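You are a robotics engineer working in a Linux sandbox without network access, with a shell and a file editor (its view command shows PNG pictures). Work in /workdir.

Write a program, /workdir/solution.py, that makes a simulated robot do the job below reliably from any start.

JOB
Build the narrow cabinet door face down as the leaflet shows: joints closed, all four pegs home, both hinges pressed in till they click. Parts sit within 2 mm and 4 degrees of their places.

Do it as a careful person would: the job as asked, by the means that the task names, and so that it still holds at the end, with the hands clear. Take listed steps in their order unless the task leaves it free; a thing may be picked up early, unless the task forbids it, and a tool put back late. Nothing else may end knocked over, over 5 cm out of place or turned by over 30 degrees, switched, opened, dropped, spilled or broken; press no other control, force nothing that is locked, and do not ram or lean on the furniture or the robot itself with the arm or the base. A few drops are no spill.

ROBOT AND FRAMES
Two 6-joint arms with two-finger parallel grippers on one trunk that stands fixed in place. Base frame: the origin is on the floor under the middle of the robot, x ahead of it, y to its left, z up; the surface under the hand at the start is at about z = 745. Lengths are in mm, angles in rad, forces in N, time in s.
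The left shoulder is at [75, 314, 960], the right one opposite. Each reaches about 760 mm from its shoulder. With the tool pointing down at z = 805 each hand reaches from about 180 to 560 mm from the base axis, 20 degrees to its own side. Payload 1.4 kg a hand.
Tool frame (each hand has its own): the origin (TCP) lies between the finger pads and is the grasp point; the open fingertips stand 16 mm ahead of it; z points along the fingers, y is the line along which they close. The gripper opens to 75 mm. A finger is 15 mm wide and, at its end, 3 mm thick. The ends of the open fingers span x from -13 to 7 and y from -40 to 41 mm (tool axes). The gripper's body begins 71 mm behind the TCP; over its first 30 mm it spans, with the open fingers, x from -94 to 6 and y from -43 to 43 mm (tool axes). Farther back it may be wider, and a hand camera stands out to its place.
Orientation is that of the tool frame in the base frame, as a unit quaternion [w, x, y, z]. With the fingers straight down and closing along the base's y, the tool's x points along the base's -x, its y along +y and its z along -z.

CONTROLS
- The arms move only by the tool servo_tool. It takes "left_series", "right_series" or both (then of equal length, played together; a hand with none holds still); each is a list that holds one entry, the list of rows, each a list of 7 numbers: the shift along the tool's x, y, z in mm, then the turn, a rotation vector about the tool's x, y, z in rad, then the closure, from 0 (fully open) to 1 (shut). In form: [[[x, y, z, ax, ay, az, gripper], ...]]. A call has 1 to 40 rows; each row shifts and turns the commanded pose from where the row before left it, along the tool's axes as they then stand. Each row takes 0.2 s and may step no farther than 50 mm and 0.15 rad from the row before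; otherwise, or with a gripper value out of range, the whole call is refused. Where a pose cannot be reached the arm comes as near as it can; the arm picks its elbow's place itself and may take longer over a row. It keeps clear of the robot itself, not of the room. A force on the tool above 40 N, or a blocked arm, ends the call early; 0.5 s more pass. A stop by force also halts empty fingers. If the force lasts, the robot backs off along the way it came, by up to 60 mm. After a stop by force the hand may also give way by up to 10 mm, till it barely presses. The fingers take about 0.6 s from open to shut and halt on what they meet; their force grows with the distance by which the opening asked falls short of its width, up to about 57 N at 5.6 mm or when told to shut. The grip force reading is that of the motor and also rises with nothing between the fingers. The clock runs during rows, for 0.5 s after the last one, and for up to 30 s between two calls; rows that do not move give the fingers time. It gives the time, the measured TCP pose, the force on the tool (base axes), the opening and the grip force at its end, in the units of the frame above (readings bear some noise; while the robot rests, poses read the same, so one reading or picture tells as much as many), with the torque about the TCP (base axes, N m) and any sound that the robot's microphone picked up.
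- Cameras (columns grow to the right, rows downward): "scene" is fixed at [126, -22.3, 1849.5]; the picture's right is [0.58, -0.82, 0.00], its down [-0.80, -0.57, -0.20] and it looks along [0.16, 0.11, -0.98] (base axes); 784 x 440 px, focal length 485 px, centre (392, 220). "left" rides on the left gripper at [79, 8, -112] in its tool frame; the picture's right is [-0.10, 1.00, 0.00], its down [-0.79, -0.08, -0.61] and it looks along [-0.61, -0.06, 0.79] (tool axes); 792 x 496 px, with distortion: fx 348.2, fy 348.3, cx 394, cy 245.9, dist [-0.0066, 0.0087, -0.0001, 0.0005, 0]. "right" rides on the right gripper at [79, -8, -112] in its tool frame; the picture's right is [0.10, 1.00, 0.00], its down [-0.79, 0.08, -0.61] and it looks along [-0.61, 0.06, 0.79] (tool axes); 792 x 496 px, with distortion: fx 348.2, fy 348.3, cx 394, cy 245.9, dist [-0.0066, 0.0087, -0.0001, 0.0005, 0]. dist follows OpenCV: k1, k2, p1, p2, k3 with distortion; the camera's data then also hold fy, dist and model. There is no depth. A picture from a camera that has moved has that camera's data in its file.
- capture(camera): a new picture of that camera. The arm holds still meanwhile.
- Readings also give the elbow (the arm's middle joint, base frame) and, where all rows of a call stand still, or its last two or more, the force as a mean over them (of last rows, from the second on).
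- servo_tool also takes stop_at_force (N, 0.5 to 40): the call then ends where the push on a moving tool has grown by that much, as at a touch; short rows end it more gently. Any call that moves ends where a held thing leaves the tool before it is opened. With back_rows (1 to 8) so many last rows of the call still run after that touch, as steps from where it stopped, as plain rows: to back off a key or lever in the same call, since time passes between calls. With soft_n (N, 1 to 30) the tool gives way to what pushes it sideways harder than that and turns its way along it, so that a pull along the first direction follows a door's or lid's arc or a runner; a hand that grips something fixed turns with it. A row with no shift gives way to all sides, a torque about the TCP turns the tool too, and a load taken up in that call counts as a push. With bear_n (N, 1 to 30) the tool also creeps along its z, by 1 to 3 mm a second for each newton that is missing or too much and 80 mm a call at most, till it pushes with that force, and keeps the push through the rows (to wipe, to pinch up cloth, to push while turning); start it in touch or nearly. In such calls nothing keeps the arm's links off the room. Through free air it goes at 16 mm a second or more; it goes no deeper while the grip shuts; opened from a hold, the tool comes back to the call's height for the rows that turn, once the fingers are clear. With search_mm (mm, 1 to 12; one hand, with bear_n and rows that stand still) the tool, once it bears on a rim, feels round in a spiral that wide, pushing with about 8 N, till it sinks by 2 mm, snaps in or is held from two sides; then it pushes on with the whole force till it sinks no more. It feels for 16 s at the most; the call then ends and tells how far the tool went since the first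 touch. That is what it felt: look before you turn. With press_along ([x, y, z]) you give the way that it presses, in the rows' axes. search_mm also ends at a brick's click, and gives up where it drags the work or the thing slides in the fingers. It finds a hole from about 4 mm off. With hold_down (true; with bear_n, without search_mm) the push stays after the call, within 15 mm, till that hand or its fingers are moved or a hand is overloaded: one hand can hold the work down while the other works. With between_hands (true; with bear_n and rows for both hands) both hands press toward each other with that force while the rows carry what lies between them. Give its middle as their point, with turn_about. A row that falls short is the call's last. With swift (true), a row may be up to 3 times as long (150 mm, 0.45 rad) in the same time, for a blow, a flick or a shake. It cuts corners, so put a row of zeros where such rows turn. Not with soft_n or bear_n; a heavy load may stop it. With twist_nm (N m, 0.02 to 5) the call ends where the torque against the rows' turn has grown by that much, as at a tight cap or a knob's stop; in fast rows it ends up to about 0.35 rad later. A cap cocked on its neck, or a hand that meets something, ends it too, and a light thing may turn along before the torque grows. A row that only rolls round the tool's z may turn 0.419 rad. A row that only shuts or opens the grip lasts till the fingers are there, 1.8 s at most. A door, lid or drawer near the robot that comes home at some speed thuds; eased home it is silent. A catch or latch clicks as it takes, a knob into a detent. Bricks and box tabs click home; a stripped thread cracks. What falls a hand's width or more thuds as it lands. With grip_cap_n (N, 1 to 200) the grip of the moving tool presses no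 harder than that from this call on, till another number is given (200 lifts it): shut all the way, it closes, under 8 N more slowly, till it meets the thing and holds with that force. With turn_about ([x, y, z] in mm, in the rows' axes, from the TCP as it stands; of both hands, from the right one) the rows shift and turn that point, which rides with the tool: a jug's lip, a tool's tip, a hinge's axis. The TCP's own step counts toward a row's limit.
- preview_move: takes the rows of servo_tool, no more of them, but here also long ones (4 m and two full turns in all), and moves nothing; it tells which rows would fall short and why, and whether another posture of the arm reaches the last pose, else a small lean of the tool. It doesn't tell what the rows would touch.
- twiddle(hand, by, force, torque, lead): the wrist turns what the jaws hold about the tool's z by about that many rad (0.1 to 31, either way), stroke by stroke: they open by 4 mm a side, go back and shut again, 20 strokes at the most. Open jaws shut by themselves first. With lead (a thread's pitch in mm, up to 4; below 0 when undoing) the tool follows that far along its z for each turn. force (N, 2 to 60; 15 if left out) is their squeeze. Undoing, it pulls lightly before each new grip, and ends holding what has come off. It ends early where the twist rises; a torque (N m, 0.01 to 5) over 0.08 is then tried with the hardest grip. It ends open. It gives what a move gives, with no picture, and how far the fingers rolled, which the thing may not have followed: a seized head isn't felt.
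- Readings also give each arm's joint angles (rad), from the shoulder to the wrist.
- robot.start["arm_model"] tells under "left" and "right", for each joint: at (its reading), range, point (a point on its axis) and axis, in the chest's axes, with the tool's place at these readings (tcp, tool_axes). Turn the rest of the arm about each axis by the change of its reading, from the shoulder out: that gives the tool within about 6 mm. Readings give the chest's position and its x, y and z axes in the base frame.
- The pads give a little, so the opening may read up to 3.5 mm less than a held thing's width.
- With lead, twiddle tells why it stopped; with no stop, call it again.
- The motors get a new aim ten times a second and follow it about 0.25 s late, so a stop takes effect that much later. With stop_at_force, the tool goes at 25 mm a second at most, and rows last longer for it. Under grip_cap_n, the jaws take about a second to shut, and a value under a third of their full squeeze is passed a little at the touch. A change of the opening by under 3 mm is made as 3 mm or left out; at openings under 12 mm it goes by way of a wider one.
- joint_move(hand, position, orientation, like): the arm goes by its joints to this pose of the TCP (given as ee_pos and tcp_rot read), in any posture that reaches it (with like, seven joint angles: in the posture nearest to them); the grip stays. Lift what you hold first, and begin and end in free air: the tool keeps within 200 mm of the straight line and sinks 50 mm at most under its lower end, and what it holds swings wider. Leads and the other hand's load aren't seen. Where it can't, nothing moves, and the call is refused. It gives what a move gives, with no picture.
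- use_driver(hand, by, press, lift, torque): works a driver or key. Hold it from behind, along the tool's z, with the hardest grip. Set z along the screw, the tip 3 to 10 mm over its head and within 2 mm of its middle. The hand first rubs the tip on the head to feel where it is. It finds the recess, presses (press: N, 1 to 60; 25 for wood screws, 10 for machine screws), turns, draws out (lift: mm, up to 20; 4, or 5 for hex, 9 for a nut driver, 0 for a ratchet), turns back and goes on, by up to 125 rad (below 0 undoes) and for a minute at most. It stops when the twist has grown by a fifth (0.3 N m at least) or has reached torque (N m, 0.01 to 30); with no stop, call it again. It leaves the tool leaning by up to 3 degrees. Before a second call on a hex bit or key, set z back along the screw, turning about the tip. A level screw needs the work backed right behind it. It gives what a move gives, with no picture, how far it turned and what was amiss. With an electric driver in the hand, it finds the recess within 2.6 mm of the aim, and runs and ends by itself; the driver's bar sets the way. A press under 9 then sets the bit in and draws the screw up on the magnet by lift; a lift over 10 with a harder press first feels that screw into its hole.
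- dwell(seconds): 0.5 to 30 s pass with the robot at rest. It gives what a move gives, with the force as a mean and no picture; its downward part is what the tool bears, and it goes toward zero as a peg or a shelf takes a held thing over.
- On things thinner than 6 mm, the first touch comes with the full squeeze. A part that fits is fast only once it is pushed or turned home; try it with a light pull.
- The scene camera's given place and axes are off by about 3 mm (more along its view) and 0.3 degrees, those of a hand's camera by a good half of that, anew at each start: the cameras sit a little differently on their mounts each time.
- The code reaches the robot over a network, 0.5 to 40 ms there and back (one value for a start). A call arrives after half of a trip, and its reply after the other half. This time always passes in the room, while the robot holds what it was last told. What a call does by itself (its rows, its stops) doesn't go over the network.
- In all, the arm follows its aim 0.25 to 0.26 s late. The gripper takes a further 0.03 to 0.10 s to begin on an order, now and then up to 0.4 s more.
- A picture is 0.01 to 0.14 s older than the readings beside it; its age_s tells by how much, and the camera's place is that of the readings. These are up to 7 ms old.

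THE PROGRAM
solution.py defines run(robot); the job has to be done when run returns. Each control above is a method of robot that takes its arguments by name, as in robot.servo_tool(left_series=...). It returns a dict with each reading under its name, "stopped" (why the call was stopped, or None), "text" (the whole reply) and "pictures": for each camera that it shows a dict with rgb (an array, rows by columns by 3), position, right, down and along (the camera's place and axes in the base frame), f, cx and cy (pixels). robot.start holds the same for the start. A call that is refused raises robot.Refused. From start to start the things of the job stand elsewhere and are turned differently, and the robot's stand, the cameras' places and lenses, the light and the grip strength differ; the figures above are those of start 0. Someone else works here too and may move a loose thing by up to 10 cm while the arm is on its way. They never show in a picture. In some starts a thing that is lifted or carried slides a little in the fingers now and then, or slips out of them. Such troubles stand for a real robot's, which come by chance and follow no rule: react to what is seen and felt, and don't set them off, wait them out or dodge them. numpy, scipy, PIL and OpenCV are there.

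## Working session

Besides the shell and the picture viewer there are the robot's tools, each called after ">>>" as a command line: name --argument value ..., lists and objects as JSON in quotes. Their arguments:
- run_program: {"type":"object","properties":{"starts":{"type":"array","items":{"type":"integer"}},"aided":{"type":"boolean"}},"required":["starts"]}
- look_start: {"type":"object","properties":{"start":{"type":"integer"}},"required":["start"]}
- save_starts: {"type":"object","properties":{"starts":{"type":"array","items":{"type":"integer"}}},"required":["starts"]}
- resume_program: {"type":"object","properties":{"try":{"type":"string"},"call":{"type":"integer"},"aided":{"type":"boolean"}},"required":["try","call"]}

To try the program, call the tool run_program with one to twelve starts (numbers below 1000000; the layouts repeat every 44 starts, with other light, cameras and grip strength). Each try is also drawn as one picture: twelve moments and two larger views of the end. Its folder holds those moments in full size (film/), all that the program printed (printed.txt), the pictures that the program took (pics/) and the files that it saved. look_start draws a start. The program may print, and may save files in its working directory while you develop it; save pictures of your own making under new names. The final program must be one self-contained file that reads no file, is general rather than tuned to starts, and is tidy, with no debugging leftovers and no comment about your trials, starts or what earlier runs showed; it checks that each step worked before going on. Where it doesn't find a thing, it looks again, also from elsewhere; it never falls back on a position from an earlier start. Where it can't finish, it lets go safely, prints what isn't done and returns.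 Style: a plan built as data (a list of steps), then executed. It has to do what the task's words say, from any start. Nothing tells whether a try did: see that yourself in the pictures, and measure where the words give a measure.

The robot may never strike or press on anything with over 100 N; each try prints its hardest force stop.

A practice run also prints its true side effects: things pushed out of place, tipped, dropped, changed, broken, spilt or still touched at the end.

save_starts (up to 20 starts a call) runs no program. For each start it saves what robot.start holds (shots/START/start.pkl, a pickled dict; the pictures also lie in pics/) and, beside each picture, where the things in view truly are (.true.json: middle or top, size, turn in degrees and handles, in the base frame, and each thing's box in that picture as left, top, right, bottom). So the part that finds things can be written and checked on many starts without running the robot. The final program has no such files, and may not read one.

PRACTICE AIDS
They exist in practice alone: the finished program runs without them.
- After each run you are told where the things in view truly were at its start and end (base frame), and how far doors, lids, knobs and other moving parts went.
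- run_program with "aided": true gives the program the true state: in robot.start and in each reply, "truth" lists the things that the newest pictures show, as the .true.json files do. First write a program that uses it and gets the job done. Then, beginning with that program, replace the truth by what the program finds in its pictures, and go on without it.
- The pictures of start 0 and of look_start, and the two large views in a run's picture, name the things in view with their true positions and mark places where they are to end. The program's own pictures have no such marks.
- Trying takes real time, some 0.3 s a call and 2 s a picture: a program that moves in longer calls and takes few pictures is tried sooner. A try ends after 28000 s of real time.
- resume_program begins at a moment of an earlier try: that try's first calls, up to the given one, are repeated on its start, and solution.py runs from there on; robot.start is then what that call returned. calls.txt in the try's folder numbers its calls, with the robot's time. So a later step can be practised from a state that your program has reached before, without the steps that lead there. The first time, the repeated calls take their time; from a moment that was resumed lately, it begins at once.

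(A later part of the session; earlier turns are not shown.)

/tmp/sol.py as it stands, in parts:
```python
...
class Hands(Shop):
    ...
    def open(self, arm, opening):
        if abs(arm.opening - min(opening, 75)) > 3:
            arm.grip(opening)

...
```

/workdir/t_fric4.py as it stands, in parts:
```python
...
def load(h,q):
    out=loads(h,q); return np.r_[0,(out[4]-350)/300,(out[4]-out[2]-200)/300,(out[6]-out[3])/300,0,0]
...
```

```bash
cd /workdir; cat src/p9_job.py
```

```text
from p8_hands import *
# ---------------------------------------------------------------- the job

DOOR_ZONE = Body([box((-185, 30), (-168, 168), (0, 80))], 10)
MOST_TRIES = 12
PANEL_PLAY = 2.0
PUSHED = variances(5, 2, 0.1, 0.001, 0.001, 0.02)
HOPS = ((0, 0), (-1.2, 0), (0, 0), (1.2, 0), (-0.5, 1.2), (-0.5, -1.2), (-2.5, 0), (0, 0))
IN_HOLE = variances(0.6, 0.6, 1, 0.02, 0.02, 0.001)


class Job(Hands):
    def __init__(self, robot):
        super().__init__(robot, door_parts())
        self.bored, self.plain, self.panel = self.things[:3]
        self.rails, self.hinges, self.pegs = self.things[3:5], self.things[5:7], self.things[7:]
        self.views, self.passed, self.tries, self.left = [], set(), collections.Counter(), []
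        self.stands, self.frame_y, self.panel_range = collections.deque(AROUND), None, np.array([-PANEL_PLAY, PANEL_PLAY])

    def on_bench(self, x, y, z=10.0):
        return apply(self.bench.T, (x, y, z))

    def first_look(self, arm):
        """Looks for the bored stile from high above, before anything is known of the arm's errors."""
        side = SIDE[arm.hand]
        guesses = [at(x, y, BOARD_Z, yaw) for x in (440, 500, 560, 620) for y in (-80, 50, 180) for yaw in (-0.08, 0, 0.08)]
        for x, y, z, pitch in ((370, 40 + 90 * side, 940, -25), (340, 40 + 30 * side, 980, -12), (420, 40 + 150 * side, 970, -32)):
            self.travel(arm, inverse(arm.hand, pose(ry(pitch * DEG) @ DOWN, (x, y, z))))
            view = self.picture(arm)
            fit = locate(view, BORED_STILE, guesses, variances(60, 60, 40, 0.12, 0.12, 0.12), 90, (), 12)
            fit = refine(view, BORED_STILE, fit.T, fit.T, variances(60, 60, 40, 0.12, 0.12, 0.12), (), (12, 8, 5, 3, 2, 2))
            if fit.score < 0.65 or fit.shown < 0.5:
                continue
            if not self.bored.known:
                self.chart.put(self.bored, at(*fit.T[:2, 3], BOARD_Z, yaw_of(fit.T)), FLAT + variances(60, 60, 0, 0, 0, 0))
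                self.chart.tie(self.bench, self.bored, variances(1, 1, 0.05, 0.0003, 0.0003, 0.003))
                self.bored.known = self.bench.known = True
            self.chart.update(view, self.bored, fit)
            self.measure(view, self.bench)
            return
        raise Setback('the bored stile is not to be seen')

    def calibrate(self, hand):
        arm = self.arms[hand == 'left']
        side = SIDE[hand]
        self.first_look(arm)
        views = []
        for y, distance, toward in ((40, 300, (-0.5, -0.4, 0.8)), (100, 260, (-0.4, 0.5, 0.8)), (0, 240, (-0.8, 0.2, 0.55))):
            views.append(self.look_at(self.on_bench(0, y * side), distance, arms=[arm], toward=unit(np.array(toward) * (1, side, 1)), unlike=views))
        spots = {'left': ((-190, 120), (-190, 340), (0, 360)), 'right': ((-190, -130), (-190, -300), (-50, -290))}[hand]
        for x, y in spots:
            self.views.append(self.look_at(self.on_bench(x, y), 330, arms=[arm], toward=unit(np.array([-0.3, 0, 1.0]))))

    def survey(self):
        for hand in ('right', 'left'):
            self.calibrate(hand)
        for peg, (x, y) in zip(self.pegs, PEG_STORE):
            self.chart.tie(peg, self.bench, variances(1, 1, 0.3, 0.01, 0.01, 0.001), at(x, y))
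            peg.known, peg.missed, peg.sure = True, False, True
        for thing in [self.panel, self.plain] + self.rails + self.hinges:
            self.spot(self.views, thing)
        self.views = []

    def refresh(self):
        """Finds what has gone missing; nothing is fitted while a thing that was seen before lies nobody knows where."""
        for thing in self.things:
            if thing.missed and not thing.seat and not self.find(thing) and thing.sure:
                thing.missed = True
                self.tries[self.left[0]] += 3
                raise Setback('the %s is lost' % thing.name)

    def loose(self, things):
        """Those of the things that are still to be fitted; if none of them has been found, they are sought anew."""
        things = [thing for thing in things if not thing.joined]
        found = [thing for thing in things if thing.known] or [thing for thing in things[:1] if self.find(thing)]
        if not found:
            self.tries[self.left[0]] += 3
            raise Setback('the %s is not to be found' % things[0].name)
        return found

    def choice(self, things, seat, reach):
        """The one of several like things that has entered this joint, or else the loose ones."""
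        return [thing for thing in things if thing.joined and np.linalg.norm(self.off(thing, seat)[:2]) < reach] or self.loose(things)

    def in_door(self, T):
        return inv(self.bored.T) @ T

    def stir(self):
        """Allows for the door having been pushed, and its parts against each other."""
        parts = [self.bored] + [thing for thing in self.resting() if thing.joined and not thing.seat]
        self.chart.jolt(parts, STIRRED)
        for thing in parts:
            self.chart.loosen(thing, STIRRED / 9)

    def review(self, thing):
        """Looks at a thing from above after it was pushed."""
        thing.missed = thing not in self.inspect(thing, 200).seen

    def report(self):
        note('door', *['%s %s %.1f;' % (t.name[:3], self.in_door(t.T)[:3, 3].round(1), yaw_of(self.in_door(t.T)) / DEG) for t in self.things if t.joined and not t.seat], 'stile', (inv(self.bench.T) @ self.bored.T)[:3, 3].round(1))

    def make_room(self, xs, ys, *but):
        zone = Body([box(xs, ys, (0, 80))], 10)
        for thing in self.resting(self.bored, *but):
            if not thing.joined and clearance(thing.shape, thing.T, zone, self.bench.T, 1) < 0:
                self.move_aside(thing, (DOOR_ZONE, zone))

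    @staticmethod
    def off(thing, seat):
        """How far a thing lies from a seat, along the axes of the seat's base."""
        return gap(seat.offset, inv(seat.base.T) @ thing.T)

    def miss(self, things, seats, *tolerance):
        """How many tolerances the best placed of the things lies from the nearest of the seats."""
        return min([np.inf] + [abs(self.off(thing, seat) / tolerance).max() for thing in things if thing.known for seat in seats])

    # ---- the bored stile

    def bored_miss(self):
        if self.panel.seat:
            return 0.0
        return self.miss([self.bored], [Place(self.bench, at(x=2))], 7, 12, 3, 0.05, 0.05, 0.035)

    def lay_bored(self):
        self.make_room((-62, 30), (-168, 168))
        if self.miss(self.loose([self.bored]), [Place(self.bench, at(x=-12))], 18, 11, 3, 0.05, 0.05, 0.12) > 1:
            arm, (place,) = self.fetch([self.bored], [[Place(self.bench, at(x=-12))]])
            self.set_down(arm, place, place)
        x = (inv(self.bench.T) @ self.bored.T)[0, 3]
        self.push(Place(self.bench, at(x - 26)), 19, 8 - x, 5)
        self.chart.tie(self.bored, self.bench, PUSHED, at(x=5))
        self.review(self.bored)

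    # ---- the rails

    def rail_seat(self, side):
        return Place(self.bored, at(-50, 124 * side, 0, np.pi * (side < 0)))

    def rail_miss(self, side):
        return self.miss(self.rails, [self.rail_seat(side)], 1.6, 1.5, 2, 0.05, 0.05, 0.035)

    def fit_rail(self, side):
        seat = self.rail_seat(side)
        rail = min(self.choice(self.rails, seat, 60), key=lambda rail: np.linalg.norm(self.off(rail, seat)[:2]))
        before, tip = seat.moved(-32, -2 * side), (52 * side, 0, 9.5)
        if not rail.joined:
            self.make_room((-145, -26), (80 * side, 168 * side), rail)
        views = []
        while rail.facing < 1.2 and not rail.joined and len(views) < 4:
            side_on = rail.T[:3, 1] * (-1) ** len(views) * -np.sign(rail.T[0, 1] + 1e-9)
            views.append(self.inspect(rail, 170, side_on + UP, views))
        arm, _ = self.fetch([rail], [[seat] if rail.joined else [before, seat]])
        if not rail.joined:
            self.lower(arm, before)
            self.steer(arm, before.moved(z=1.2), tip, (1.5, 0.7, 0.7, 0.012, 0.012, 0.01))
        rail.joined, ahead = True, self.bored.T[:3, 0]
        for outward in (0.3, 0.9, -0.4, 1.6):
            if self.off(rail, seat)[0] < -18:
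                arm.straight(self.tool_for(arm, seat.moved(-25, self.off(rail, seat)[1])), 3.0, free=False, pace=4.0)
                self.stir()
                self.steer(arm, seat.moved(-25, outward * side), tip, (1.5, 0.5, 1.2, 0.015, 0.015, 0.012), free=False)
            self.shove(arm, self.tool_for(arm, seat.moved(7, outward * side)), ahead, 5, apply(arm.hold, tip))
            arm.ease(ahead)
            self.stir()
            self.check_load(arm)
            note('depth', self.off(rail, seat))
            if self.off(rail, seat)[0] > -3:
                break
        self.let_go(arm, WIDE)
        self.report()
        tell('rail', 'bored')

    # ---- the panel

    def panel_seats(self):
        return [Place(self.bored, at(-50, 0, 0, yaw)) for yaw in (0, np.pi)]

    def panel_miss(self):
        return self.miss([self.panel], self.panel_seats(), 2.2, 6, 2, 0.05, 0.05, 0.03)

    def enter_panel(self):
        self.make_room((-162, -26), (-112, 112), self.panel)
        goals = [[seat.moved(-60), seat.moved(-22)] for seat in self.panel_seats()]
        arm, (before, inside) = self.fetch([self.panel] if self.panel.joined else self.loose([self.panel]), goals)
        if self.panel.joined:
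            arm.straight(self.tool_for(arm, before.moved(z=0.5)), 4.0, free=False, pace=6.0)
        else:
            self.lower(arm, before)
        self.steer(arm, before.moved(z=1.2), (0, 0, 9), (1.5, 0.7, 0.7, 0.004, 0.012, 0.008))
        ahead = self.bored.T[:3, 0]
        arm.straight(self.tool_for(arm, before.moved(z=-0.5)), free=False)
        self.panel.joined = True
        self.shove(arm, self.tool_for(arm, inside.moved(z=-0.5)), ahead, 3, arm.hold[:3, 3], enough=2, play=2.2)
        arm.ease(ahead)
        self.stir()
        self.let_go(arm, 6)
        self.report()
        tell('rail', 'bored', 'panel')

    def has_entered(self, thing, x):
        return thing.joined and not thing.missed and self.in_door(thing.T)[0, 3] > x

    def push_home(self, thing, x, beyond, most):
        """Pushes a part that has entered its joints on to x, and beyond that if the door gives way."""
        T, (half, _, height) = self.in_door(thing.T), thing.shape.high
        self.push(Place(self.bored, at(T[0, 3] - half, T[1, 3])), height, x - T[0, 3] + beyond, most)
        self.chart.tie(thing, self.bored, PUSHED, at(x, T[1, 3], 0, np.pi * (T[0, 0] < 0)))
        self.stir()
        self.review(thing)
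        self.report()
        tell('rail', 'stile', 'panel')

    def fit_panel(self):
        if not self.has_entered(self.panel, -85):
            self.enter_panel()
        if self.has_entered(self.panel, -85):
            self.push_home(self.panel, -50, 0.3, 4)

    # ---- the plain stile

    def plain_seat(self):
        return Place(self.bored, at(-100, 0, 0, np.pi))

    def plain_miss(self):
        return self.miss([self.plain], [self.plain_seat()], 1.4, 2, 2, 0.05, 0.05, 0.01)

    def tips(self):
        """The y of the rails' free tenons, the right one first."""
        return np.sort([apply(T, (-52 * np.sign(T[0, 0]), 0, 0))[1] for T in (self.in_door(rail.T) for rail in self.rails)])

    def enter_plain(self):
        """Sets the plain stile on both tenons, or else leaves it loose in front of them."""
        self.make_room((-182, -74), (-160, 160), self.plain)
        goal = [self.plain_seat().moved(x) for x in (-32, -22)]
        arm, _ = self.fetch([self.plain] if self.plain.joined else self.loose([self.plain]), [goal])
        if self.plain.joined:
            arm.straight(self.tool_for(arm, goal[0].moved(z=0.5)), 4.0, free=False, pace=6.0)
        else:
            self.lower(arm, goal[0])
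        note('tips', self.tips())
        before, inside = (place.moved(y=self.tips().mean()) for place in goal)
        self.steer(arm, before.moved(z=1.2), (0, 0, 9), (1.5, 0.4, 0.7, 0.005, 0.012, 0.005))
        ahead = self.bored.T[:3, 0]
        self.plain.joined = True
        for aside in (0, 1, -1, 2, -2):
            arm.settle(self.tool_for(arm, before.moved(2, aside, 0.3)), (1.5, 0.4, 0.8, 0.006, 0.015, 0.006), arm.hold[:3, 3], free=False)
            self.shove(arm, self.tool_for(arm, inside.moved(6, aside, -0.3)), ahead, 4, arm.hold[:3, 3], enough=1)
            arm.ease(ahead)
            self.stir()
            self.check_load(arm)
            self.report()
            if self.has_entered(self.plain, -120):
                break
        else:
            arm.straight(self.tool_for(arm, before.moved(-10, 0, 0.3)), 4.0, free=False, pace=6.0)
            self.plain.joined = False
        self.let_go(arm, 5)
        self.report()

    def fit_plain(self):
        if not self.has_entered(self.plain, -120):
            right, left = self.tips()
            if abs(left - right - 248) > (9, 3.2, 1.5)[self.tries[self.left[0]] % 3] and not self.plain.joined:
                self.fit_rail(1 if abs(left - 124) > abs(right + 124) else -1)
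            self.enter_plain()
        if self.has_entered(self.plain, -122.5):
            for thing in self.rails + [self.panel]:
                seats = self.panel_seats() if thing is self.panel else [self.rail_seat(side) for side in (1, -1)]
                thing.seat = min(seats, key=lambda seat: np.linalg.norm(self.off(thing, seat)))
            self.push_home(self.plain, -100, 8, 12)

    # ---- pegs and hinges

    def find_hole(self, arm, seat, rim, twist, hops):
        """Sets the load's end into its hole, whose rim lies so high over the seat; tries around, most along the line of sight."""
        thing = arm.load
        note('hold', arm.hand, arm.hold[:3, 3], rotvec(arm.tool[:3, :3] @ DOWN) / DEG)
        self.lower(arm, seat.moved(z=rim + 1), 16)
        for far, aside in HOPS[:hops]:
            fall, sight = arm.fall(arm.hold[:3, 3]), unit((thing.T - arm.tool @ self.chart.mount[arm.hand])[:3, 3] * (1, 1, 0))
            hole = seat.moved(*(far * sight + aside * np.cross(UP, sight)) @ seat.base.T[:3, :3])
            over = hole.moved(*(rim * UP - 3 * fall) @ seat.base.T[:3, :3])
            self.steer(arm, over, (0, 0, 0), (0.35, 0.35, 1.2, 0.02, 0.02, twist), fall)
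            note('over', self.off(thing, over), arm.hold[:3, 3], np.sqrt(np.diag(thing.slack))[:3])
            arm.stoop(self.off(thing, seat)[2] - rim + 3, arm.hold[:3, 3])
            note('stooped', self.off(thing, seat), arm.force)
            self.shove(arm, self.tool_for(arm, hole.moved(z=rim - 7)), -UP, 4, arm.hold[:3, 3], 2.5)
            arm.ease(-UP)
            self.check_load(arm)
            note('touch', self.off(thing, seat), arm.hold[:3, 3])
            if self.off(thing, seat)[2] < rim - 3:
                thing.joined = True
                return
            arm.straight(raised(arm.tool, 3), free=False)
        raise Setback('the %s does not find its hole' % thing.name)

    def seated_miss(self, things, seat):
        return 0.0 if any(thing.seat and np.linalg.norm(self.off(thing, seat)[:3]) < 1 for thing in things) else np.inf

    def peg_seat(self, stile, side):
        return Place(self.bored, at(-12, 124 * side, 3)) if stile == 'bored' else Place(self.plain, at(-12, -124 * side, 3))

    def peg_miss(self, *hole):
        return self.seated_miss(self.pegs, self.peg_seat(*hole))

    def gauge_peg(self, peg, seat):
        """Looks how high a peg stands in its hole; one that is not there is lost."""
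        views, places = [], [seat.moved(z=z) for z in range(0, 17, 2)]
        for side in (0, 0.5, -0.5):
            views.append(self.look_at(apply(seat.T, (0, 0, 30)), 190, toward=unit(np.array([-0.7, side, 1])), unlike=views))
            fits = [refine(views[-1], PEG, place.T, place.T, IN_HOLE, self.screens(views[-1], peg), (3, 2)) for place in places]
            fit = max(fits, key=lambda fit: fit.merit)
            height = gap(seat.T, fit.T)[2]
            note('gauged', height, np.array([fit.merit for fit in fits]))
            tell('peg')
            if fit.merit > 0.72:
                peg.seat = seat.moved(z=height * (height > 1.5))
                return
        peg.T, peg.seat, peg.joined = peg.T, None, False
        self.make_sure(peg, False, 'is not in its hole')

    def press_peg(self, arm, seat):
        """Presses the held peg down its hole, drawing the stile toward the rail; returns how high it still stands."""
        for force in (7, 13, 19, 26):
            self.shove(arm, self.tool_for(arm, seat.moved(-0.8, 0, -3)), -UP, 4, arm.hold[:3, 3], 3.0)
            arm.press(force, arm.hold[:3, 3])
            arm.ease(-UP, 0)
            self.stir()
            self.check_load(arm)
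            height = self.off(arm.load, seat)[2]
            note('pressed', force, self.off(arm.load, seat), arm.hold[:3, 3])
            if height < 1.5 or height > 7 and force > 7:
                break
        return height

    def fit_peg(self, *hole):
        seat = self.peg_seat(*hole)
        pegs, askew = self.choice(self.pegs, seat, 10), self.off(self.plain, self.plain_seat())
        if pegs[0].joined or 124 * abs(askew[5]) - askew[0] > 0.9:
            self.push_home(self.plain, -100, 8, 12)
        if pegs[0].joined:
            self.gauge_peg(pegs[0], seat)
            if self.peg_miss(*hole) < 1:
                return
        goals = [[Place(seat.base, seat.offset @ at(z=z, yaw=yaw * DEG)) for z in (20, 0)] for yaw in range(0, 360, 360 if pegs[0].joined else 15)]
        arm, (_, turned) = self.fetch(pegs, goals)
        peg, height = arm.load, 8.0
        if not peg.joined:
            self.find_hole(arm, turned, 16, 0.05, 8)
        try:
            height = self.press_peg(arm, turned)
        finally:
            peg.seat = seat.moved(z=max(height, 2))
        self.let_go(arm, SNUG)
        self.gauge_peg(peg, seat)

    def hinge_seat(self, side):
        return Place(self.bored, at(3.5, 62 * side, 8))

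    def hinge_miss(self, side):
        return self.seated_miss(self.hinges, self.hinge_seat(side))

    def fit_hinge(self, side):
        seat = self.hinge_seat(side)
        arm, _ = self.fetch(self.choice(self.hinges, seat, 15), [[seat.moved(z=15), seat]])
        hinge, arm.heard = arm.load, ''
        if not hinge.joined:
            self.find_hole(arm, seat, 11, 0.012, 4)
        try:
            self.shove(arm, self.tool_for(arm, seat.moved(z=-2)), -UP, 4, arm.hold[:3, 3], 3.0)
            for force in (10, 16, 22, 27, 32, 37, 42):
                if not arm.clicked and -arm.force[2] < 34 and self.off(hinge, seat)[2] > -14:
                    arm.press(force, arm.hold[:3, 3])
                    note('press', force, self.off(hinge, seat), arm.force, arm.heard, arm.reply['stopped'])
        finally:
            hinge.seat = seat if arm.clicked else None
        arm.ease(-UP)
        self.stir()
        if not hinge.seat:
            self.check_load(arm)
            arm.straight(self.tool_for(arm, seat.moved(z=25)), 3.0, free=False, pace=6.0)
            hinge.joined = False
            raise Setback('the hinge does not click')
        self.let_go(arm, SNUG)
        tell('hinge', 'stile')

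    # ---- centring the panel, which the closed frame hides

    def centre_miss(self):
        return abs(self.panel_range).max() / 1.1

    def gauge_frame(self):
        """Measures the frame's y on the bench, always from one place. The panel stays on the board till a rail drags it."""
        self.stir()
        view = self.look_at(self.on_bench(-20, 195), 230, self.bored, arms=self.arms[1:], toward=unit(np.array(self.stands[0])))
        if self.bored not in view.seen or self.bench not in view.seen:
            self.stands.rotate(-1)
            self.frame_y, self.panel_range = None, np.array([-PANEL_PLAY, PANEL_PLAY])
            raise Setback('the door is not to be seen against the bench')
        y = apply(inv(self.bench.T) @ self.bored.T, (-50, 0, 0))[1]
        moved, self.frame_y = 0.0 if self.frame_y is None else y - self.frame_y, y
        self.panel_range = np.clip(self.panel_range - moved, -PANEL_PLAY, PANEL_PLAY)
        note('gauge', y, moved, self.panel_range, self.bench in view.seen)
        tell('stile', 'panel')
        return moved

    def centre_panel(self):
        """Slides the frame till the panel has to lie against one rail, then back by half of its play."""
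        self.gauge_frame()
        lost = {1: 0.0, -1: 0.0}
        for _ in range(5):
            if self.centre_miss() > 1:
                doubt = np.ptp(self.panel_range)
                shift = self.panel_range.mean() if doubt < 1.2 else np.copysign(doubt + 0.5, -self.frame_y)
                way = int(np.sign(shift))
                end = Place(self.bored, at(-50, -150 * way, 0, way * np.pi / 2))
                went = self.push(end, 19, abs(shift) + lost[way], 6, 0.15 if doubt < 1.2 else 0.5)
                self.bored.T, self.plain.T = (at(*end.T[:3, 0] * (went - lost[way])) @ T for T in (self.bored.T, self.plain.T))
                lost[way] = np.clip(went - way * self.gauge_frame(), -2, 3)
                note('slid', shift, went, lost)

    # ---- carrying out a plan

    def attempt(self, action, *args, recoveries=3):
        """Runs an action and returns whether it worked; after a setback, frees the hands."""
        try:
            action(*args)
            return True
        except Exception as trouble:
            print('Setback: %s' % trouble)
            note('SETBACK %s' % trouble, '' if isinstance(trouble, Setback) else 'CRASH ' + __import__('traceback').format_exc())
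        if recoveries:
            self.attempt(self.free_hands, recoveries=recoveries - 1)
        return False

    def undone(self, plan):
        """The steps from the first one that is not done; one that has passed its check is allowed more slack."""
        for k, step in enumerate(plan):
            if step.miss(self, *step.args) > (3 if step in self.passed else 1):
                return plan[k:]
            if step not in self.passed: note('PASSED', step.name); checkpoint(step)
            self.passed.add(step)
        return []

    def advance(self, plan):
        self.refresh()
        self.left = self.undone(plan)
        for step in self.left[:1]:
            self.tries[step] += 1
            if self.tries[step] <= MOST_TRIES:
                note('STEP', step.name, self.tries[step], step.miss(self, *step.args))
                step.do(self, *step.args)

    def execute(self, plan):
        """Works at the first step that is not done, till all are done or one has failed too often; returns the rest."""
        self.left = plan
        if any(self.attempt(self.survey) for _ in range(3)):
            for _ in range(6 * len(plan)):
                if self.left and self.tries[self.left[0]] <= MOST_TRIES:
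                    self.attempt(self.advance, plan)
        for arm in self.arms:
            any(self.attempt(self.park, arm) for _ in range(2))
        return self.left


Step = collections.namedtuple('Step', 'name miss do args')

PLAN = [Step('bored stile against the fence', Job.bored_miss, Job.lay_bored, ()),
        Step('left rail', Job.rail_miss, Job.fit_rail, (1,)),
        Step('right rail', Job.rail_miss, Job.fit_rail, (-1,)),
        Step('panel', Job.panel_miss, Job.fit_panel, ()),
        Step('plain stile', Job.plain_miss, Job.fit_plain, ()),
        Step('far left peg', Job.peg_miss, Job.fit_peg, ('bored', 1)),
        Step('far right peg', Job.peg_miss, Job.fit_peg, ('bored', -1)),
        Step('near right peg', Job.peg_miss, Job.fit_peg, ('plain', -1)),
        Step('near left peg', Job.peg_miss, Job.fit_peg, ('plain', 1)),
        Step('left hinge', Job.hinge_miss, Job.fit_hinge, (1,)),
        Step('right hinge', Job.hinge_miss, Job.fit_hinge, (-1,)),
        Step('panel centred', Job.centre_miss, Job.centre_panel, ())]


def run(robot):
    left = Job(robot).execute(PLAN)
    print('Not done: ' + ', '.join(step.name for step in left) if left else 'The door is built.')
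```

```bash
cd /workdir; cat nt.sh; grep -n '' runs/040_start93/notes.txt | awk -F: '1' | grep -n -A60 'PASSED left hinge' | cut -c1-230 | cut -d: -f2- | head -90
```

```text
#!/bin/bash
# notes without shove lines
for r in "$@"; do echo "== $r"; grep -v -e ' shove ' -e '^ *[~^]' -e 'ckpt' /workdir/runs/$r/notes.txt | grep -v '^  File "solution' | cut -c1-230 | tail -${N:-40}; done
403:[703] PASSED left hinge
[703] ckpt s9 call 703
[703] STEP right hinge 1 inf
[703] fetch hinge left 4.45 True [-212.3   261.87   -0.3 ] 3.13 grip [-3.41  0.   61.93] [ 0.34  0.   -0.94]
[714] SETBACK the hinge is not reached by the fingers 
[716] find hinge True
[718] turn over 0.64 0.22
[718] confirm hinge 0 0.30
[718] STEP right hinge 2 inf
[718] fetch hinge left 5.73 False [-213.3   260.95    1.42] 1.96 grip [ 1.18  0.   63.91] [-0.5   0.   -0.87]
[720] turn over 0.64 0.51
[722] turn over 0.63 0.50
[728] SETBACK the hinge is not reached by the fingers 
[730] find hinge True
[732] turn over 0.29 0.30
[732] confirm hinge 0 0
[732] turn over 0.57 0.20
[732] STEP right hinge 3 inf
[732] fetch hinge left 7.02 False [-215.19  267.49    0.  ] 0.00 grip [ 7.26  0.   43.02] [-0.64  0.   -0.77]
[742] SETBACK the hinge is not reached by the fingers 
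[744] find hinge True
[746] turn over 0.33 0.28
[746] confirm hinge 0 0.03
[746] turn over 0.55 0.26
[746] STEP right hinge 4 inf
[746] fetch hinge left 7.03 False [-225.41  264.19    0.01] 0.00 grip [ 4.11  0.   63.03] [-0.87  0.   -0.5 ]
[756] SETBACK the hinge is not reached by the fingers 
[758] find hinge True
[760] turn over 0.40 0.37
[760] confirm hinge 0 0.09
[760] turn over 0.66 0.33
[760] STEP right hinge 5 inf
[760] fetch hinge left 6.37 True [-229.99  265.31    4.02] 3.34 grip [-5.55  0.   75.94] [ 0.5   0.   -0.87]
[763] turn over 0.57 0.40
[765] turn over 0.64 0.41
[771] SETBACK the hinge is not reached by the fingers 
[773] find hinge True
[775] turn over 0.52 0.24
[775] confirm hinge 0 0.19
[775] turn over 0.58 0.24
[775] STEP right hinge 6 inf
[775] fetch hinge left 7.94 False [-230.81  266.15    1.72] 3.72 grip [-0.85  0.   63.61] [-0.17  0.   -0.98]
[778] turn over 0.57 0.25
[780] turn over 0.50 0.24
[781] SETBACK the left hand has met something 
[783] STEP right hinge 7 inf
[783] fetch hinge left 8.63 False [-230.72  266.15   -0.3 ] 4.11 grip [ 6.34  0.   76.64] [-0.5   0.   -0.87]
[793] SETBACK the hinge is not reached by the fingers 
[795] find hinge True
[797] turn over 0.57 0.22
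[797] confirm hinge 0 0.22
[797] turn over 0.60 0.23
[797] STEP right hinge 8 inf
[797] fetch hinge left 8.81 False [-230.11  264.99    0.34] 4.43 grip [ 3.8   0.   44.61] [-0.34  0.   -0.94]
[799] turn over 0.62 0.40
[801] turn over 0.57 0.48
[802] SETBACK the left hand has met something 
[804] STEP right hinge 9 inf
[804] fetch hinge left 9.29 True [-229.72  265.71   -0.61] 4.25 grip [-3.72  0.   76.93] [ 0.34  0.   -0.94]
[807] turn over 0.54 0.40
[809] turn over 0.44 0.43
```

```bash
cd /workdir; cat src/p1_geometry.py; cat off.py; cat devrun.py
```

```text
"""Builds the narrow cabinet door: rails, panel, plain stile, pegs and hinges, in the leaflet's order.

Lengths are in mm, angles in rad and forces in N. The door frame has its origin under the middle of the
bored stile, x toward the fence, y to the left and z up.
"""
import collections
import contextlib
import itertools

import cv2
import numpy as np
from scipy.sparse.csgraph import dijkstra
from scipy.spatial import ConvexHull
from scipy.spatial.transform import Rotation


class Setback(Exception):
    """An attempt did not work; the step may be tried again."""


class Blocked(Setback):
    """A move was stopped by what the hand has met."""


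class OutOfReach(Setback):
    """A move was not begun, because the arm has no way there."""


# ---------------------------------------------------------------- poses

DOWN = np.diag([-1.0, 1.0, -1.0])
UP = np.array([0.0, 0.0, 1.0])
DEG = np.pi / 180


def rx(a):
    c, s = np.cos(a), np.sin(a)
    return np.array([[1, 0, 0], [0, c, -s], [0, s, c]])


def ry(a):
    c, s = np.cos(a), np.sin(a)
    return np.array([[c, 0, s], [0, 1, 0], [-s, 0, c]])


def rz(a):
    c, s = np.cos(a), np.sin(a)
    return np.array([[c, -s, 0], [s, c, 0], [0, 0, 1]])


def rot(vector):
    return cv2.Rodrigues(np.array(vector, float))[0]


def rotvec(R):
    return Rotation.from_matrix(R[:3, :3]).as_rotvec()


def pose(R=None, p=(0, 0, 0)):
    T = np.eye(4)
    if R is not None:
        T[:3, :3] = R
    T[:3, 3] = p
    return T


def at(x=0.0, y=0.0, z=0.0, yaw=0.0):
    return pose(rz(yaw), (x, y, z))


def inv(T):
    return pose(T[:3, :3].T, -T[:3, :3].T @ T[:3, 3])


def apply(T, points):
    return np.asarray(points, float) @ T[:3, :3].T + T[:3, 3]


def unit(v):
    return v / (np.linalg.norm(v, axis=-1, keepdims=True) + 1e-12)


def nudge(T, x):
    """T shifted by x[:3] and turned about its own origin by x[3:], both along the outer axes."""
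    return pose(rot(x[3:6]) @ T[:3, :3], T[:3, 3] + x[:3])


def gap(A, B):
    """The nudge that takes A to B."""
    return np.r_[B[:3, 3] - A[:3, 3], rotvec(B[:3, :3] @ A[:3, :3].T)]


def raised(T, height):
    return at(z=height) @ T


def yaw_of(T):
    return np.arctan2(-T[0, 1], T[1, 1])


def tilt_of(T):
    return np.arccos(np.clip(T[2, 2], -1, 1))


def levers(frames, axes, point):
    """How a body at point moves when it is turned about each axis through each frame's origin."""
    axes = np.array(axes)
    return np.vstack([np.cross(axes, point - np.array([F[:3, 3] for F in frames])).T, axes.T])


def carried(A, B):
    """The nudge that B gets from a nudge of A, if it rides on A."""
    return np.hstack([np.eye(6, 3), levers([A] * 3, np.eye(3), B[:3, 3])])


# ---------------------------------------------------------------- arm kinematics

SIDE = {'left': 1, 'right': -1}
JOINT_LOW = np.array([-2.583, -1.535, 0.035, -1.535, -1.535, -2.059])
JOINT_HIGH = np.array([3.019, 2.059, 3.054, 1.535, 1.535, 2.059])
STIFFNESS = np.array([80.0, 80.0, 80.0, 10.0, 10.0, 10.0])
WRIST = np.array([-44.0, 0.0, -166.3])


def read_joints(reply, hand):
    return np.array(reply[hand + '_joint angles'])[[0, 1, 3, 4, 5, 6]] - (0, 0, 0, 0, np.pi / 2, 0)


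def links(hand, q):
    """The frames of the six joints and of the tool."""
    s = SIDE[hand]
    frames = [pose(rz(-s * q[0]), (60, 300 * s, 960))]
    for R, p in ((ry(q[1]), (20, 0, 0)), (ry(q[2] - np.pi / 2), (0, 0, 264)), (ry(q[3] - np.pi / 2), (245, 0, 60)),
                 (rx(s * q[4]), (0, 0, -74)), (rz(s * q[5]), (0, 0, 0)), (DOWN, (-44, 0, -166.3))):
        frames.append(frames[-1] @ pose(R, p))
    return frames


def forward(hand, q):
    return links(hand, q)[-1]


def loads(hand, q):
    """For each joint, a measure of the weight that it bears, or else of how far it is turned."""
    L = links(hand, q)
    out = [np.hypot(*(F[:2, 3] - L[0][:2, 3])) for F in L]
    return np.r_[q[0] - 0.4, (out[4] - 350) / 300, (out[4] - out[2] - 200) / 300, (out[6] - out[3]) / 300, q[4], q[5] - 0.4]


def jacobian(hand, q, point):
    """How a point of the tool frame moves and turns with each joint."""
    s, L = SIDE[hand], links(hand, q)
    axes = [-s * L[0][:3, 2], L[1][:3, 1], L[2][:3, 1], L[3][:3, 1], s * L[4][:3, 0], s * L[5][:3, 2]]
    return levers(L[:6], axes, apply(L[6], point))


def inverse(hand, T):
    """The joints that put the tool at T, which may be a stack of poses; NaN where that is out of reach."""
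    s = SIDE[hand]
    wx, wy, wz = np.moveaxis(T[..., :3, :3] @ WRIST + T[..., :3, 3] - (60, 300 * s, 960), -1, 0)
    azimuth = np.arctan2(wy, wx)
    M, c, n = T[..., :3, :3] @ DOWN, np.cos(azimuth)[..., None], np.sin(azimuth)[..., None]
    out, across = c * M[..., 0, :] + n * M[..., 1, :], c * M[..., 1, :] - n * M[..., 0, :]
    pitch, lean = np.arctan2(out[..., 2], M[..., 2, 2]), -np.arcsin(np.clip(across[..., 2], -1, 1))
    x, z = np.hypot(wx, wy) - 20 + 74 * np.sin(pitch), wz + 74 * np.cos(pitch)
    upper, fore = 264, np.hypot(245, 60)
    cosine = (x * x + z * z - upper ** 2 - fore ** 2) / (2 * upper * fore)
    bend = np.arccos(np.where(abs(cosine) > 1, np.nan, cosine))
    shoulder = np.arctan2(x, z) - np.arctan2(fore * np.sin(bend), upper + fore * cosine)
    elbow = bend + np.arctan2(60, 245)
    roll = np.arctan2(across[..., 0], across[..., 1])
    return np.stack([-s * azimuth, shoulder, elbow, pitch - shoulder - elbow + np.pi, s * lean, s * roll], -1)
from devrun import *
import devrun
class Dummy:
    start={}; Refused=Exception
def ck(path): return begin(Dummy(),'/workdir/runs/'+path+'.ckpt')[0]
def at_call(run,ck_,n):
    """state of a run at a picture, roughly: chart from the checkpoint, places from the shot"""
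    J=ck(run+'/'+ck_); L=pickle.load(open(f'/workdir/runs/{run}/log.pkl','rb'))
    s=max((s for s in L['shots'] if s['n']<=n and s['things']),key=lambda s:s['n']); r=[r for k,_,r in L['log'] if k<=s['n']][-1]
    for a in J.arms: a.reply=r; a.q=read_joints(r,a.hand); a.aim=a.q+a.leads(a.q)[0]; a.load=None
    left=[t for t in J.things+[J.bench] if t.known]
    for name,T,sc,h in s['things']:
        t=next((t for t in left if t.name==name),None)
        if t is None: continue
        left.remove(t); t.T=T
        if h: a=J.arms[s['arm']=='left']; a.load=t; a.hold=inv(s['tool'])@T; a.width=a.opening
    return J,s
"""dev harness: logs calls and views, saves checkpoints"""
import sys,pickle,time,os,traceback,copyreg,io
sys.path.insert(0,'/workdir/src')
import numpy as np
np.set_printoptions(precision=2,suppress=True,linewidth=200)
import p9_job as M
from p9_job import *
from dev import truth_pose
class Tap:
    limit=1500
    def __init__(self,robot):
        self.r=robot; self.start=robot.start; self.Refused=robot.Refused; self.n=0; self.truth=robot.start.get('truth'); self.log=[]; self.pic=None; self.all={}; self.time=0
    def __getattr__(self,name):
        if name.startswith('__'): raise AttributeError(name)
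        f=getattr(self.r,name)
        def call(**k):
            if self.n>=self.limit: raise SystemExit('call limit')
            r=f(**k); self.n+=1
            if name=='capture':
                self.truth=r.get('truth'); self.pic=r['pictures'][k['camera']]
            else:
                self.time=r.get('time',self.time); self.log.append((self.n,name,{a:b for a,b in r.items() if a not in('pictures','truth')}))
            return r
        return call
SHARED={k:v for k,v in vars(M).items() if isinstance(v,Body)}
class P(pickle.Pickler):
    def persistent_id(s,o):
        if isinstance(o,Tap): return 'tap'
        if isinstance(o,Body):
            for k,v in SHARED.items():
                if v is o: return k
class U(pickle.Unpickler):
    def persistent_load(s,k): return s.tap if k=='tap' else SHARED[k]
STATE={}
def hook(J,tap):
    shots=STATE.setdefault('shots',[]); STATE['J']=J; STATE['tap']=tap
    pic,look=type(J).picture,type(J).look
    def picture(self,arm):
        v=pic(self,arm); p=dict(tap.pic); p['rgb']=cv2.imencode('.png',p['rgb'])[1]
        v.shot=dict(n=tap.n,pic=p,truth=tap.truth,arm=v.arm,q=v.q,effort=v.effort,opening=arm.opening,camera=v.camera,tool=v.tool,things=[],wanted=[]); shots.append(v.shot); return v
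    def look_(self,arm,*w):
        before={t:t.T for t in self.things}
        v=look(self,arm,*w); self.chart.aim(v)
        v.shot.update(camera=v.camera,tool=v.tool,wanted=[self.things.index(t) for t in w],things=[(t.name,(v.tool@arm.hold if t is arm.load else t.T),v.seen[t].score if t in v.seen else None,t is arm.load) for t in self.things+[self.bench] if t.known]); return v
    type(J).picture=picture; type(J).look=look_
def save(name):
    J,tap=STATE['J'],STATE['tap']; views=J.views; J.views=[]
    with open(name+'.ckpt','wb') as f: P(f).dump((J,tap.n))
    J.views=views; note('ckpt',name,'call',tap.n)
def begin(robot,ckpt=None):
    tap=Tap(robot)
    if ckpt:
        u=U(open(ckpt,'rb')); u.tap=tap; J,tap.n=u.load()
        fresh=door_parts()
        for a in J.arms:
            if not hasattr(a,'learnt'): a.unsure=LEAD_SPREAD.copy(); a.learnt=np.zeros((6,2))
        if not hasattr(J,'frame_y'): J.frame_y,J.panel_range=None,np.array([-2.,2.])
        for a,b in zip(J.things+[J.bench],fresh+[J.bench]):
            a.grips,a.rests,a.least,a.weight,a.falls=b.grips,list(b.rests),b.least,b.weight,getattr(b,'falls',[])
            for k in ('tumbled','sure','facing'): setattr(a,k,getattr(a,k,False))
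        if not hasattr(J,'stands'): J.stands=collections.deque(AROUND)
    else: J=Job(tap)
    hook(J,tap); return J,tap
def end():
    tap=STATE['tap']
    pickle.dump(dict(shots=STATE['shots'],start=dict(tap.start),log=tap.log,trace=TRACE),open('log.pkl','wb'))
    open('notes.txt','w').write('\n'.join(NOTES)+'\n')
NOTES=[]
def note(*a):
    if 'tap' not in STATE: return
    NOTES.append('[%d] '%STATE['tap'].n+' '.join(('%.2f'%x if isinstance(x,float) else str(x)) for x in a))
    if not isinstance(STATE['tap'].r.start,dict) or STATE['tap'].r.start: open('notes.txt','a').write(NOTES[-1]+'\n')
import builtins; builtins.note=note
TRACE=[]
def trace(arm,way,before,free):
    if 'tap' in STATE: TRACE.append(dict(n=STATE['tap'].n,hand=arm.hand,way=way,before=before,free=free,aim=arm.aim.copy(),strain=arm.strain.copy(),q=arm.q.copy(),bias=arm.leads(arm.q)[0],friction=arm.leads(arm.q)[1],in_step=arm.in_step,force=arm.force,load=arm.load.name if arm.load else None))
builtins.trace=trace
def truths():
    out={}
    for s in STATE['shots']:
        for t in s['truth'] or []: out[(t['name'],tuple(t['centre']))]=t
    return list(out.values())
def cheat(J):
    T=truths(); A=J.bored.T@inv([truth_pose(t) for t in T if 'bored' in t['name']][0])
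    for key,ths in (('plain',[J.plain]),('panel',[J.panel]),('rail',J.rails),('hinge',J.hinges)):
        for th,t in zip(ths,[t for t in T if key in t['name']]):
            J.chart.put(th,A@truth_pose(t),variances(2,2,2,.05,.05,.03) if key=='hinge' else variances(2,2,.1,.001,.001,.02)); th.known=True
def survey(J):
    J.spot=lambda *a: None; J.survey(); del J.spot; cheat(J)
def tell(*keys):
    tap=STATE['tap']; note('TRUTH',*['%s %s y%d t%d;'%(t['name'].split()[-2][:5]+t['name'].split()[-1][:3],[int(c) for c in t['centre']],t['yaw']+90,t['tilt']) for t in tap.truth or [] if any(k in t['name'] for k in keys)])
builtins.tell=tell
builtins.checkpoint=lambda step: save('s%d'%(PLAN.index(step)))
```

```bash
cd /workdir; cat jl.py; sed -n 700,730p runs/040_start93/calls.txt | cut -c1-330; python3 - <<'EOF'
import pickle,numpy as np
np.set_printoptions(precision=3,suppress=True,linewidth=200)
L=pickle.load(open('runs/040_start93/log.pkl','rb'))
for n,name,r in L['log']:
    if 704<=n<=730: print(n,name,r['left_ee_pos'],r['left_ft_force'],r['left_opening'],r['stopped'],[k for k in r if 'short' in k or 'note' in k], r['text'][:200].replace('\n',' | '))
EOF
```

```text
import sys,pickle,numpy as np
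np.set_printoptions(precision=3,suppress=True,linewidth=200)
run=sys.argv[1].replace('_','_start'); a,b=map(int,sys.argv[2:4]); h=sys.argv[4]; h={'l':'left','r':'right'}[h]
for n,name,r in pickle.load(open(f'/workdir/runs/{run}/log.pkl','rb'))['log']:
    if a<=n<=b: print(n,r[h+'_ee_pos'],np.array(r[h+'_joint angles'])[[0,1,3,4,5,6]],np.round(r.get(h+'_mean force',r[h+'_ft_force'])),r[h+'_opening'],(r['stopped'] or '')[:70],r.get('heard',''),[l[:150] for l in r['text'].split('\n') if 'short' in l or 'near' in l])
700 1165.4 s servo_tool
701 1167.0 s servo_tool
702 1168.9 s servo_tool
703 1168.9 s capture
704 1173.4 s servo_tool
705 1177.2 s servo_tool
706 1177.2 s capture
707 1179.3 s servo_tool
708 1179.3 s capture
709 1181.7 s servo_tool
710 1183.3 s servo_tool
711 1184.8 s servo_tool
712 1186.3 s servo_tool
713 1187.9 s servo_tool
714 1189.4 s servo_tool
715 1190.5 s servo_tool
716 1192.3 s servo_tool
717 1195.1 s servo_tool
718 1195.1 s capture
719 1202.7 s servo_tool
720 1202.7 s capture
721 1204.8 s servo_tool
722 1204.8 s capture
723 1207.0 s servo_tool
724 1208.6 s servo_tool
725 1210.3 s servo_tool
726 1211.8 s servo_tool
727 1213.4 s servo_tool
728 1214.9 s servo_tool
729 1216.1 s servo_tool
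730 1217.8 s servo_tool
704 servo_tool [460.0, 99.9, 871.0] [0.9, 0.0, -1.0] 38.4 None [] time: 1173.4 | left_ee_pos: [460.0, 99.9, 871.0] | left_tcp_rot: [0.12, 0.015, 0.993, 0.013] | left_ft_force: [0.9, 0.0, -1.0] | left_mean force: [0.42, -0.05, -0.87] | left_moment: [0.0, 0.0, 0.0] | left_opening
705 servo_tool [270.0, 297.5, 871.0] [0.9, -0.9, -0.2] 38.4 None [] time: 1177.2 | left_ee_pos: [270.0, 297.5, 871.0] | left_tcp_rot: [0.154, 0.003, 0.988, 0.026] | left_ft_force: [0.9, -0.9, -0.2] | left_moment: [0.0, 0.0, 0.05] | left_opening: 38.4 | left_finger_force: 0.0 | left
707 servo_tool [260.9, 294.5, 856.6] [1.2, -0.6, 0.9] 38.4 None [] time: 1179.3 | left_ee_pos: [260.9, 294.5, 856.6] | left_tcp_rot: [0.146, 0.012, 0.989, 0.023] | left_ft_force: [1.2, -0.6, 0.9] | left_mean force: [1.12, -0.86, -0.07] | left_moment: [-0.01, 0.05, 0.06] | left_o
709 servo_tool [260.5, 295.3, 828.0] [1.1, -0.7, 0.6] 38.4 None [] time: 1181.7 | left_ee_pos: [260.5, 295.3, 828.0] | left_tcp_rot: [0.16, 0.024, 0.987, 0.024] | left_ft_force: [1.1, -0.7, 0.6] | left_mean force: [1.13, -0.79, 0.35] | left_moment: [0.0, 0.02, 0.03] | left_openi
710 servo_tool [260.7, 297.8, 827.7] [0.7, -0.9, -0.3] 38.4 None [] time: 1183.3 | left_ee_pos: [260.7, 297.8, 827.7] | left_tcp_rot: [0.159, 0.023, 0.987, 0.031] | left_ft_force: [0.7, -0.9, -0.3] | left_mean force: [1.35, -0.57, -0.31] | left_moment: [-0.02, 0.03, 0.01] | left_
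711 servo_tool [260.8, 297.5, 827.4] [0.4, -0.7, 0.2] 38.4 None [] time: 1184.8 | left_ee_pos: [260.8, 297.5, 827.4] | left_tcp_rot: [0.163, 0.024, 0.986, 0.027] | left_ft_force: [0.4, -0.7, 0.2] | left_mean force: [1.2, -0.82, -0.08] | left_moment: [-0.01, 0.04, 0.0] | left_ope
712 servo_tool [261.1, 297.2, 826.9] [1.4, -0.4, 0.3] 38.4 None [] time: 1186.3 | left_ee_pos: [261.1, 297.2, 826.9] | left_tcp_rot: [0.166, 0.022, 0.986, 0.026] | left_ft_force: [1.4, -0.4, 0.3] | left_mean force: [1.49, -0.47, -0.13] | left_moment: [0.01, 0.03, 0.02] | left_op
713 servo_tool [260.8, 297.5, 827.0] [1.9, -0.8, -0.6] 38.4 None [] time: 1187.9 | left_ee_pos: [260.8, 297.5, 827.0] | left_tcp_rot: [0.167, 0.022, 0.985, 0.026] | left_ft_force: [1.9, -0.8, -0.6] | left_mean force: [1.25, -0.9, -0.01] | left_moment: [0.01, 0.04, 0.01] | left_op
714 servo_tool [260.7, 298.4, 826.8] [1.7, -0.2, 0.3] 38.4 None [] time: 1189.4 | left_ee_pos: [260.7, 298.4, 826.8] | left_tcp_rot: [0.169, 0.022, 0.985, 0.027] | left_ft_force: [1.7, -0.2, 0.3] | left_mean force: [1.6, -0.37, 0.23] | left_moment: [0.06, 0.04, 0.01] | left_open
715 servo_tool [275.2, 296.0, 830.8] [-1.6, 1.0, -0.5] 38.4 None [] time: 1190.5 | left_ee_pos: [275.2, 296.0, 830.8] | left_tcp_rot: [0.174, 0.026, 0.984, 0.026] | left_ft_force: [-1.6, 1.0, -0.5] | left_mean force: [-1.16, 0.48, -0.2] | left_moment: [0.02, 0.0, -0.03] | left_op
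716 servo_tool [297.4, 294.8, 871.8] [-0.9, 0.4, -1.5] 38.4 None [] time: 1192.3 | left_ee_pos: [297.4, 294.8, 871.8] | left_tcp_rot: [0.174, 0.026, 0.984, 0.024] | left_ft_force: [-0.9, 0.4, -1.5] | left_mean force: [-0.27, 0.53, -1.06] | left_moment: [0.01, -0.01, 0.04] | left_
717 servo_tool [245.2, 285.6, 947.6] [-0.9, 0.5, -0.7] 38.4 None [] time: 1195.1 | left_ee_pos: [245.2, 285.6, 947.6] | left_tcp_rot: [0.013, 0.021, 1.0, 0.016] | left_ft_force: [-0.9, 0.5, -0.7] | left_mean force: [-0.3, 0.11, -1.03] | left_moment: [0.06, -0.02, -0.02] | left_op
719 servo_tool [262.2, 298.2, 866.3] [-0.9, -0.9, -1.0] 38.4 None [] time: 1202.7 | left_ee_pos: [262.2, 298.2, 866.3] | left_tcp_rot: [-0.272, -0.015, 0.962, 0.007] | left_ft_force: [-0.9, -0.9, -1.0] | left_mean force: [-1.64, -0.34, -0.13] | left_moment: [0.03, -0.03, -0.01] | 
721 servo_tool [263.6, 299.5, 856.6] [1.6, -0.4, 0.3] 38.4 None [] time: 1204.8 | left_ee_pos: [263.6, 299.5, 856.6] | left_tcp_rot: [-0.269, -0.013, 0.963, 0.011] | left_ft_force: [1.6, -0.4, 0.3] | left_mean force: [0.72, -0.61, -0.04] | left_moment: [0.01, 0.01, 0.0] | left_o
723 servo_tool [253.0, 303.6, 835.2] [1.8, -0.7, 5.3] 38.4 None [] time: 1207.0 | left_ee_pos: [253.0, 303.6, 835.2] | left_tcp_rot: [-0.296, -0.009, 0.955, 0.021] | left_ft_force: [1.8, -0.7, 5.3] | left_mean force: [1.79, 0.14, 6.23] | left_moment: [0.11, 0.03, -0.01] | left_o
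724 servo_tool [258.4, 301.6, 833.5] [2.8, 0.5, 5.0] 38.4 None [] time: 1208.6 | left_ee_pos: [258.4, 301.6, 833.5] | left_tcp_rot: [-0.284, -0.011, 0.959, 0.014] | left_ft_force: [2.8, 0.5, 5.0] | left_mean force: [2.6, -0.09, 3.58] | left_moment: [0.12, 0.05, 0.05] | left_ope
725 servo_tool [261.4, 302.4, 826.4] [2.5, -0.1, -0.3] 38.4 None [] time: 1210.3 | left_ee_pos: [261.4, 302.4, 826.4] | left_tcp_rot: [-0.271, -0.011, 0.962, 0.016] | left_ft_force: [2.5, -0.1, -0.3] | left_mean force: [1.56, -0.33, -0.74] | left_moment: [0.01, 0.02, 0.0] | left_
726 servo_tool [260.5, 302.8, 825.4] [1.9, -0.4, 0.2] 38.4 None [] time: 1211.8 | left_ee_pos: [260.5, 302.8, 825.4] | left_tcp_rot: [-0.271, -0.011, 0.962, 0.017] | left_ft_force: [1.9, -0.4, 0.2] | left_mean force: [1.39, -0.42, -0.4] | left_moment: [0.0, 0.05, -0.02] | left_o
727 servo_tool [260.2, 304.9, 825.4] [2.2, -0.4, 0.0] 38.4 None [] time: 1213.4 | left_ee_pos: [260.2, 304.9, 825.4] | left_tcp_rot: [-0.271, -0.01, 0.962, 0.015] | left_ft_force: [2.2, -0.4, 0.0] | left_mean force: [1.79, -0.54, -0.64] | left_moment: [-0.04, 0.04, 0.03] | left_
728 servo_tool [259.4, 305.1, 825.1] [0.8, -0.1, -0.3] 38.4 None [] time: 1214.9 | left_ee_pos: [259.4, 305.1, 825.1] | left_tcp_rot: [-0.272, -0.011, 0.962, 0.015] | left_ft_force: [0.8, -0.1, -0.3] | left_mean force: [1.95, -0.64, -0.46] | left_moment: [-0.01, 0.03, 0.02] | lef
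729 servo_tool [279.1, 305.1, 833.3] [-1.1, -0.4, -0.4] 38.4 None [] time: 1216.1 | left_ee_pos: [279.1, 305.1, 833.3] | left_tcp_rot: [-0.252, -0.01, 0.967, 0.015] | left_ft_force: [-1.1, -0.4, -0.4] | left_mean force: [-1.35, 0.05, -0.07] | left_moment: [-0.03, -0.02, -0.03] | l
730 servo_tool [304.9, 305.8, 866.8] [-0.7, 0.6, -0.4] 38.4 None [] time: 1217.8 | left_ee_pos: [304.9, 305.8, 866.8] | left_tcp_rot: [-0.242, -0.01, 0.97, 0.016] | left_ft_force: [-0.7, 0.6, -0.4] | left_mean force: [-0.78, -0.31, -0.63] | left_moment: [0.0, -0.04, 0.05] | left_
```

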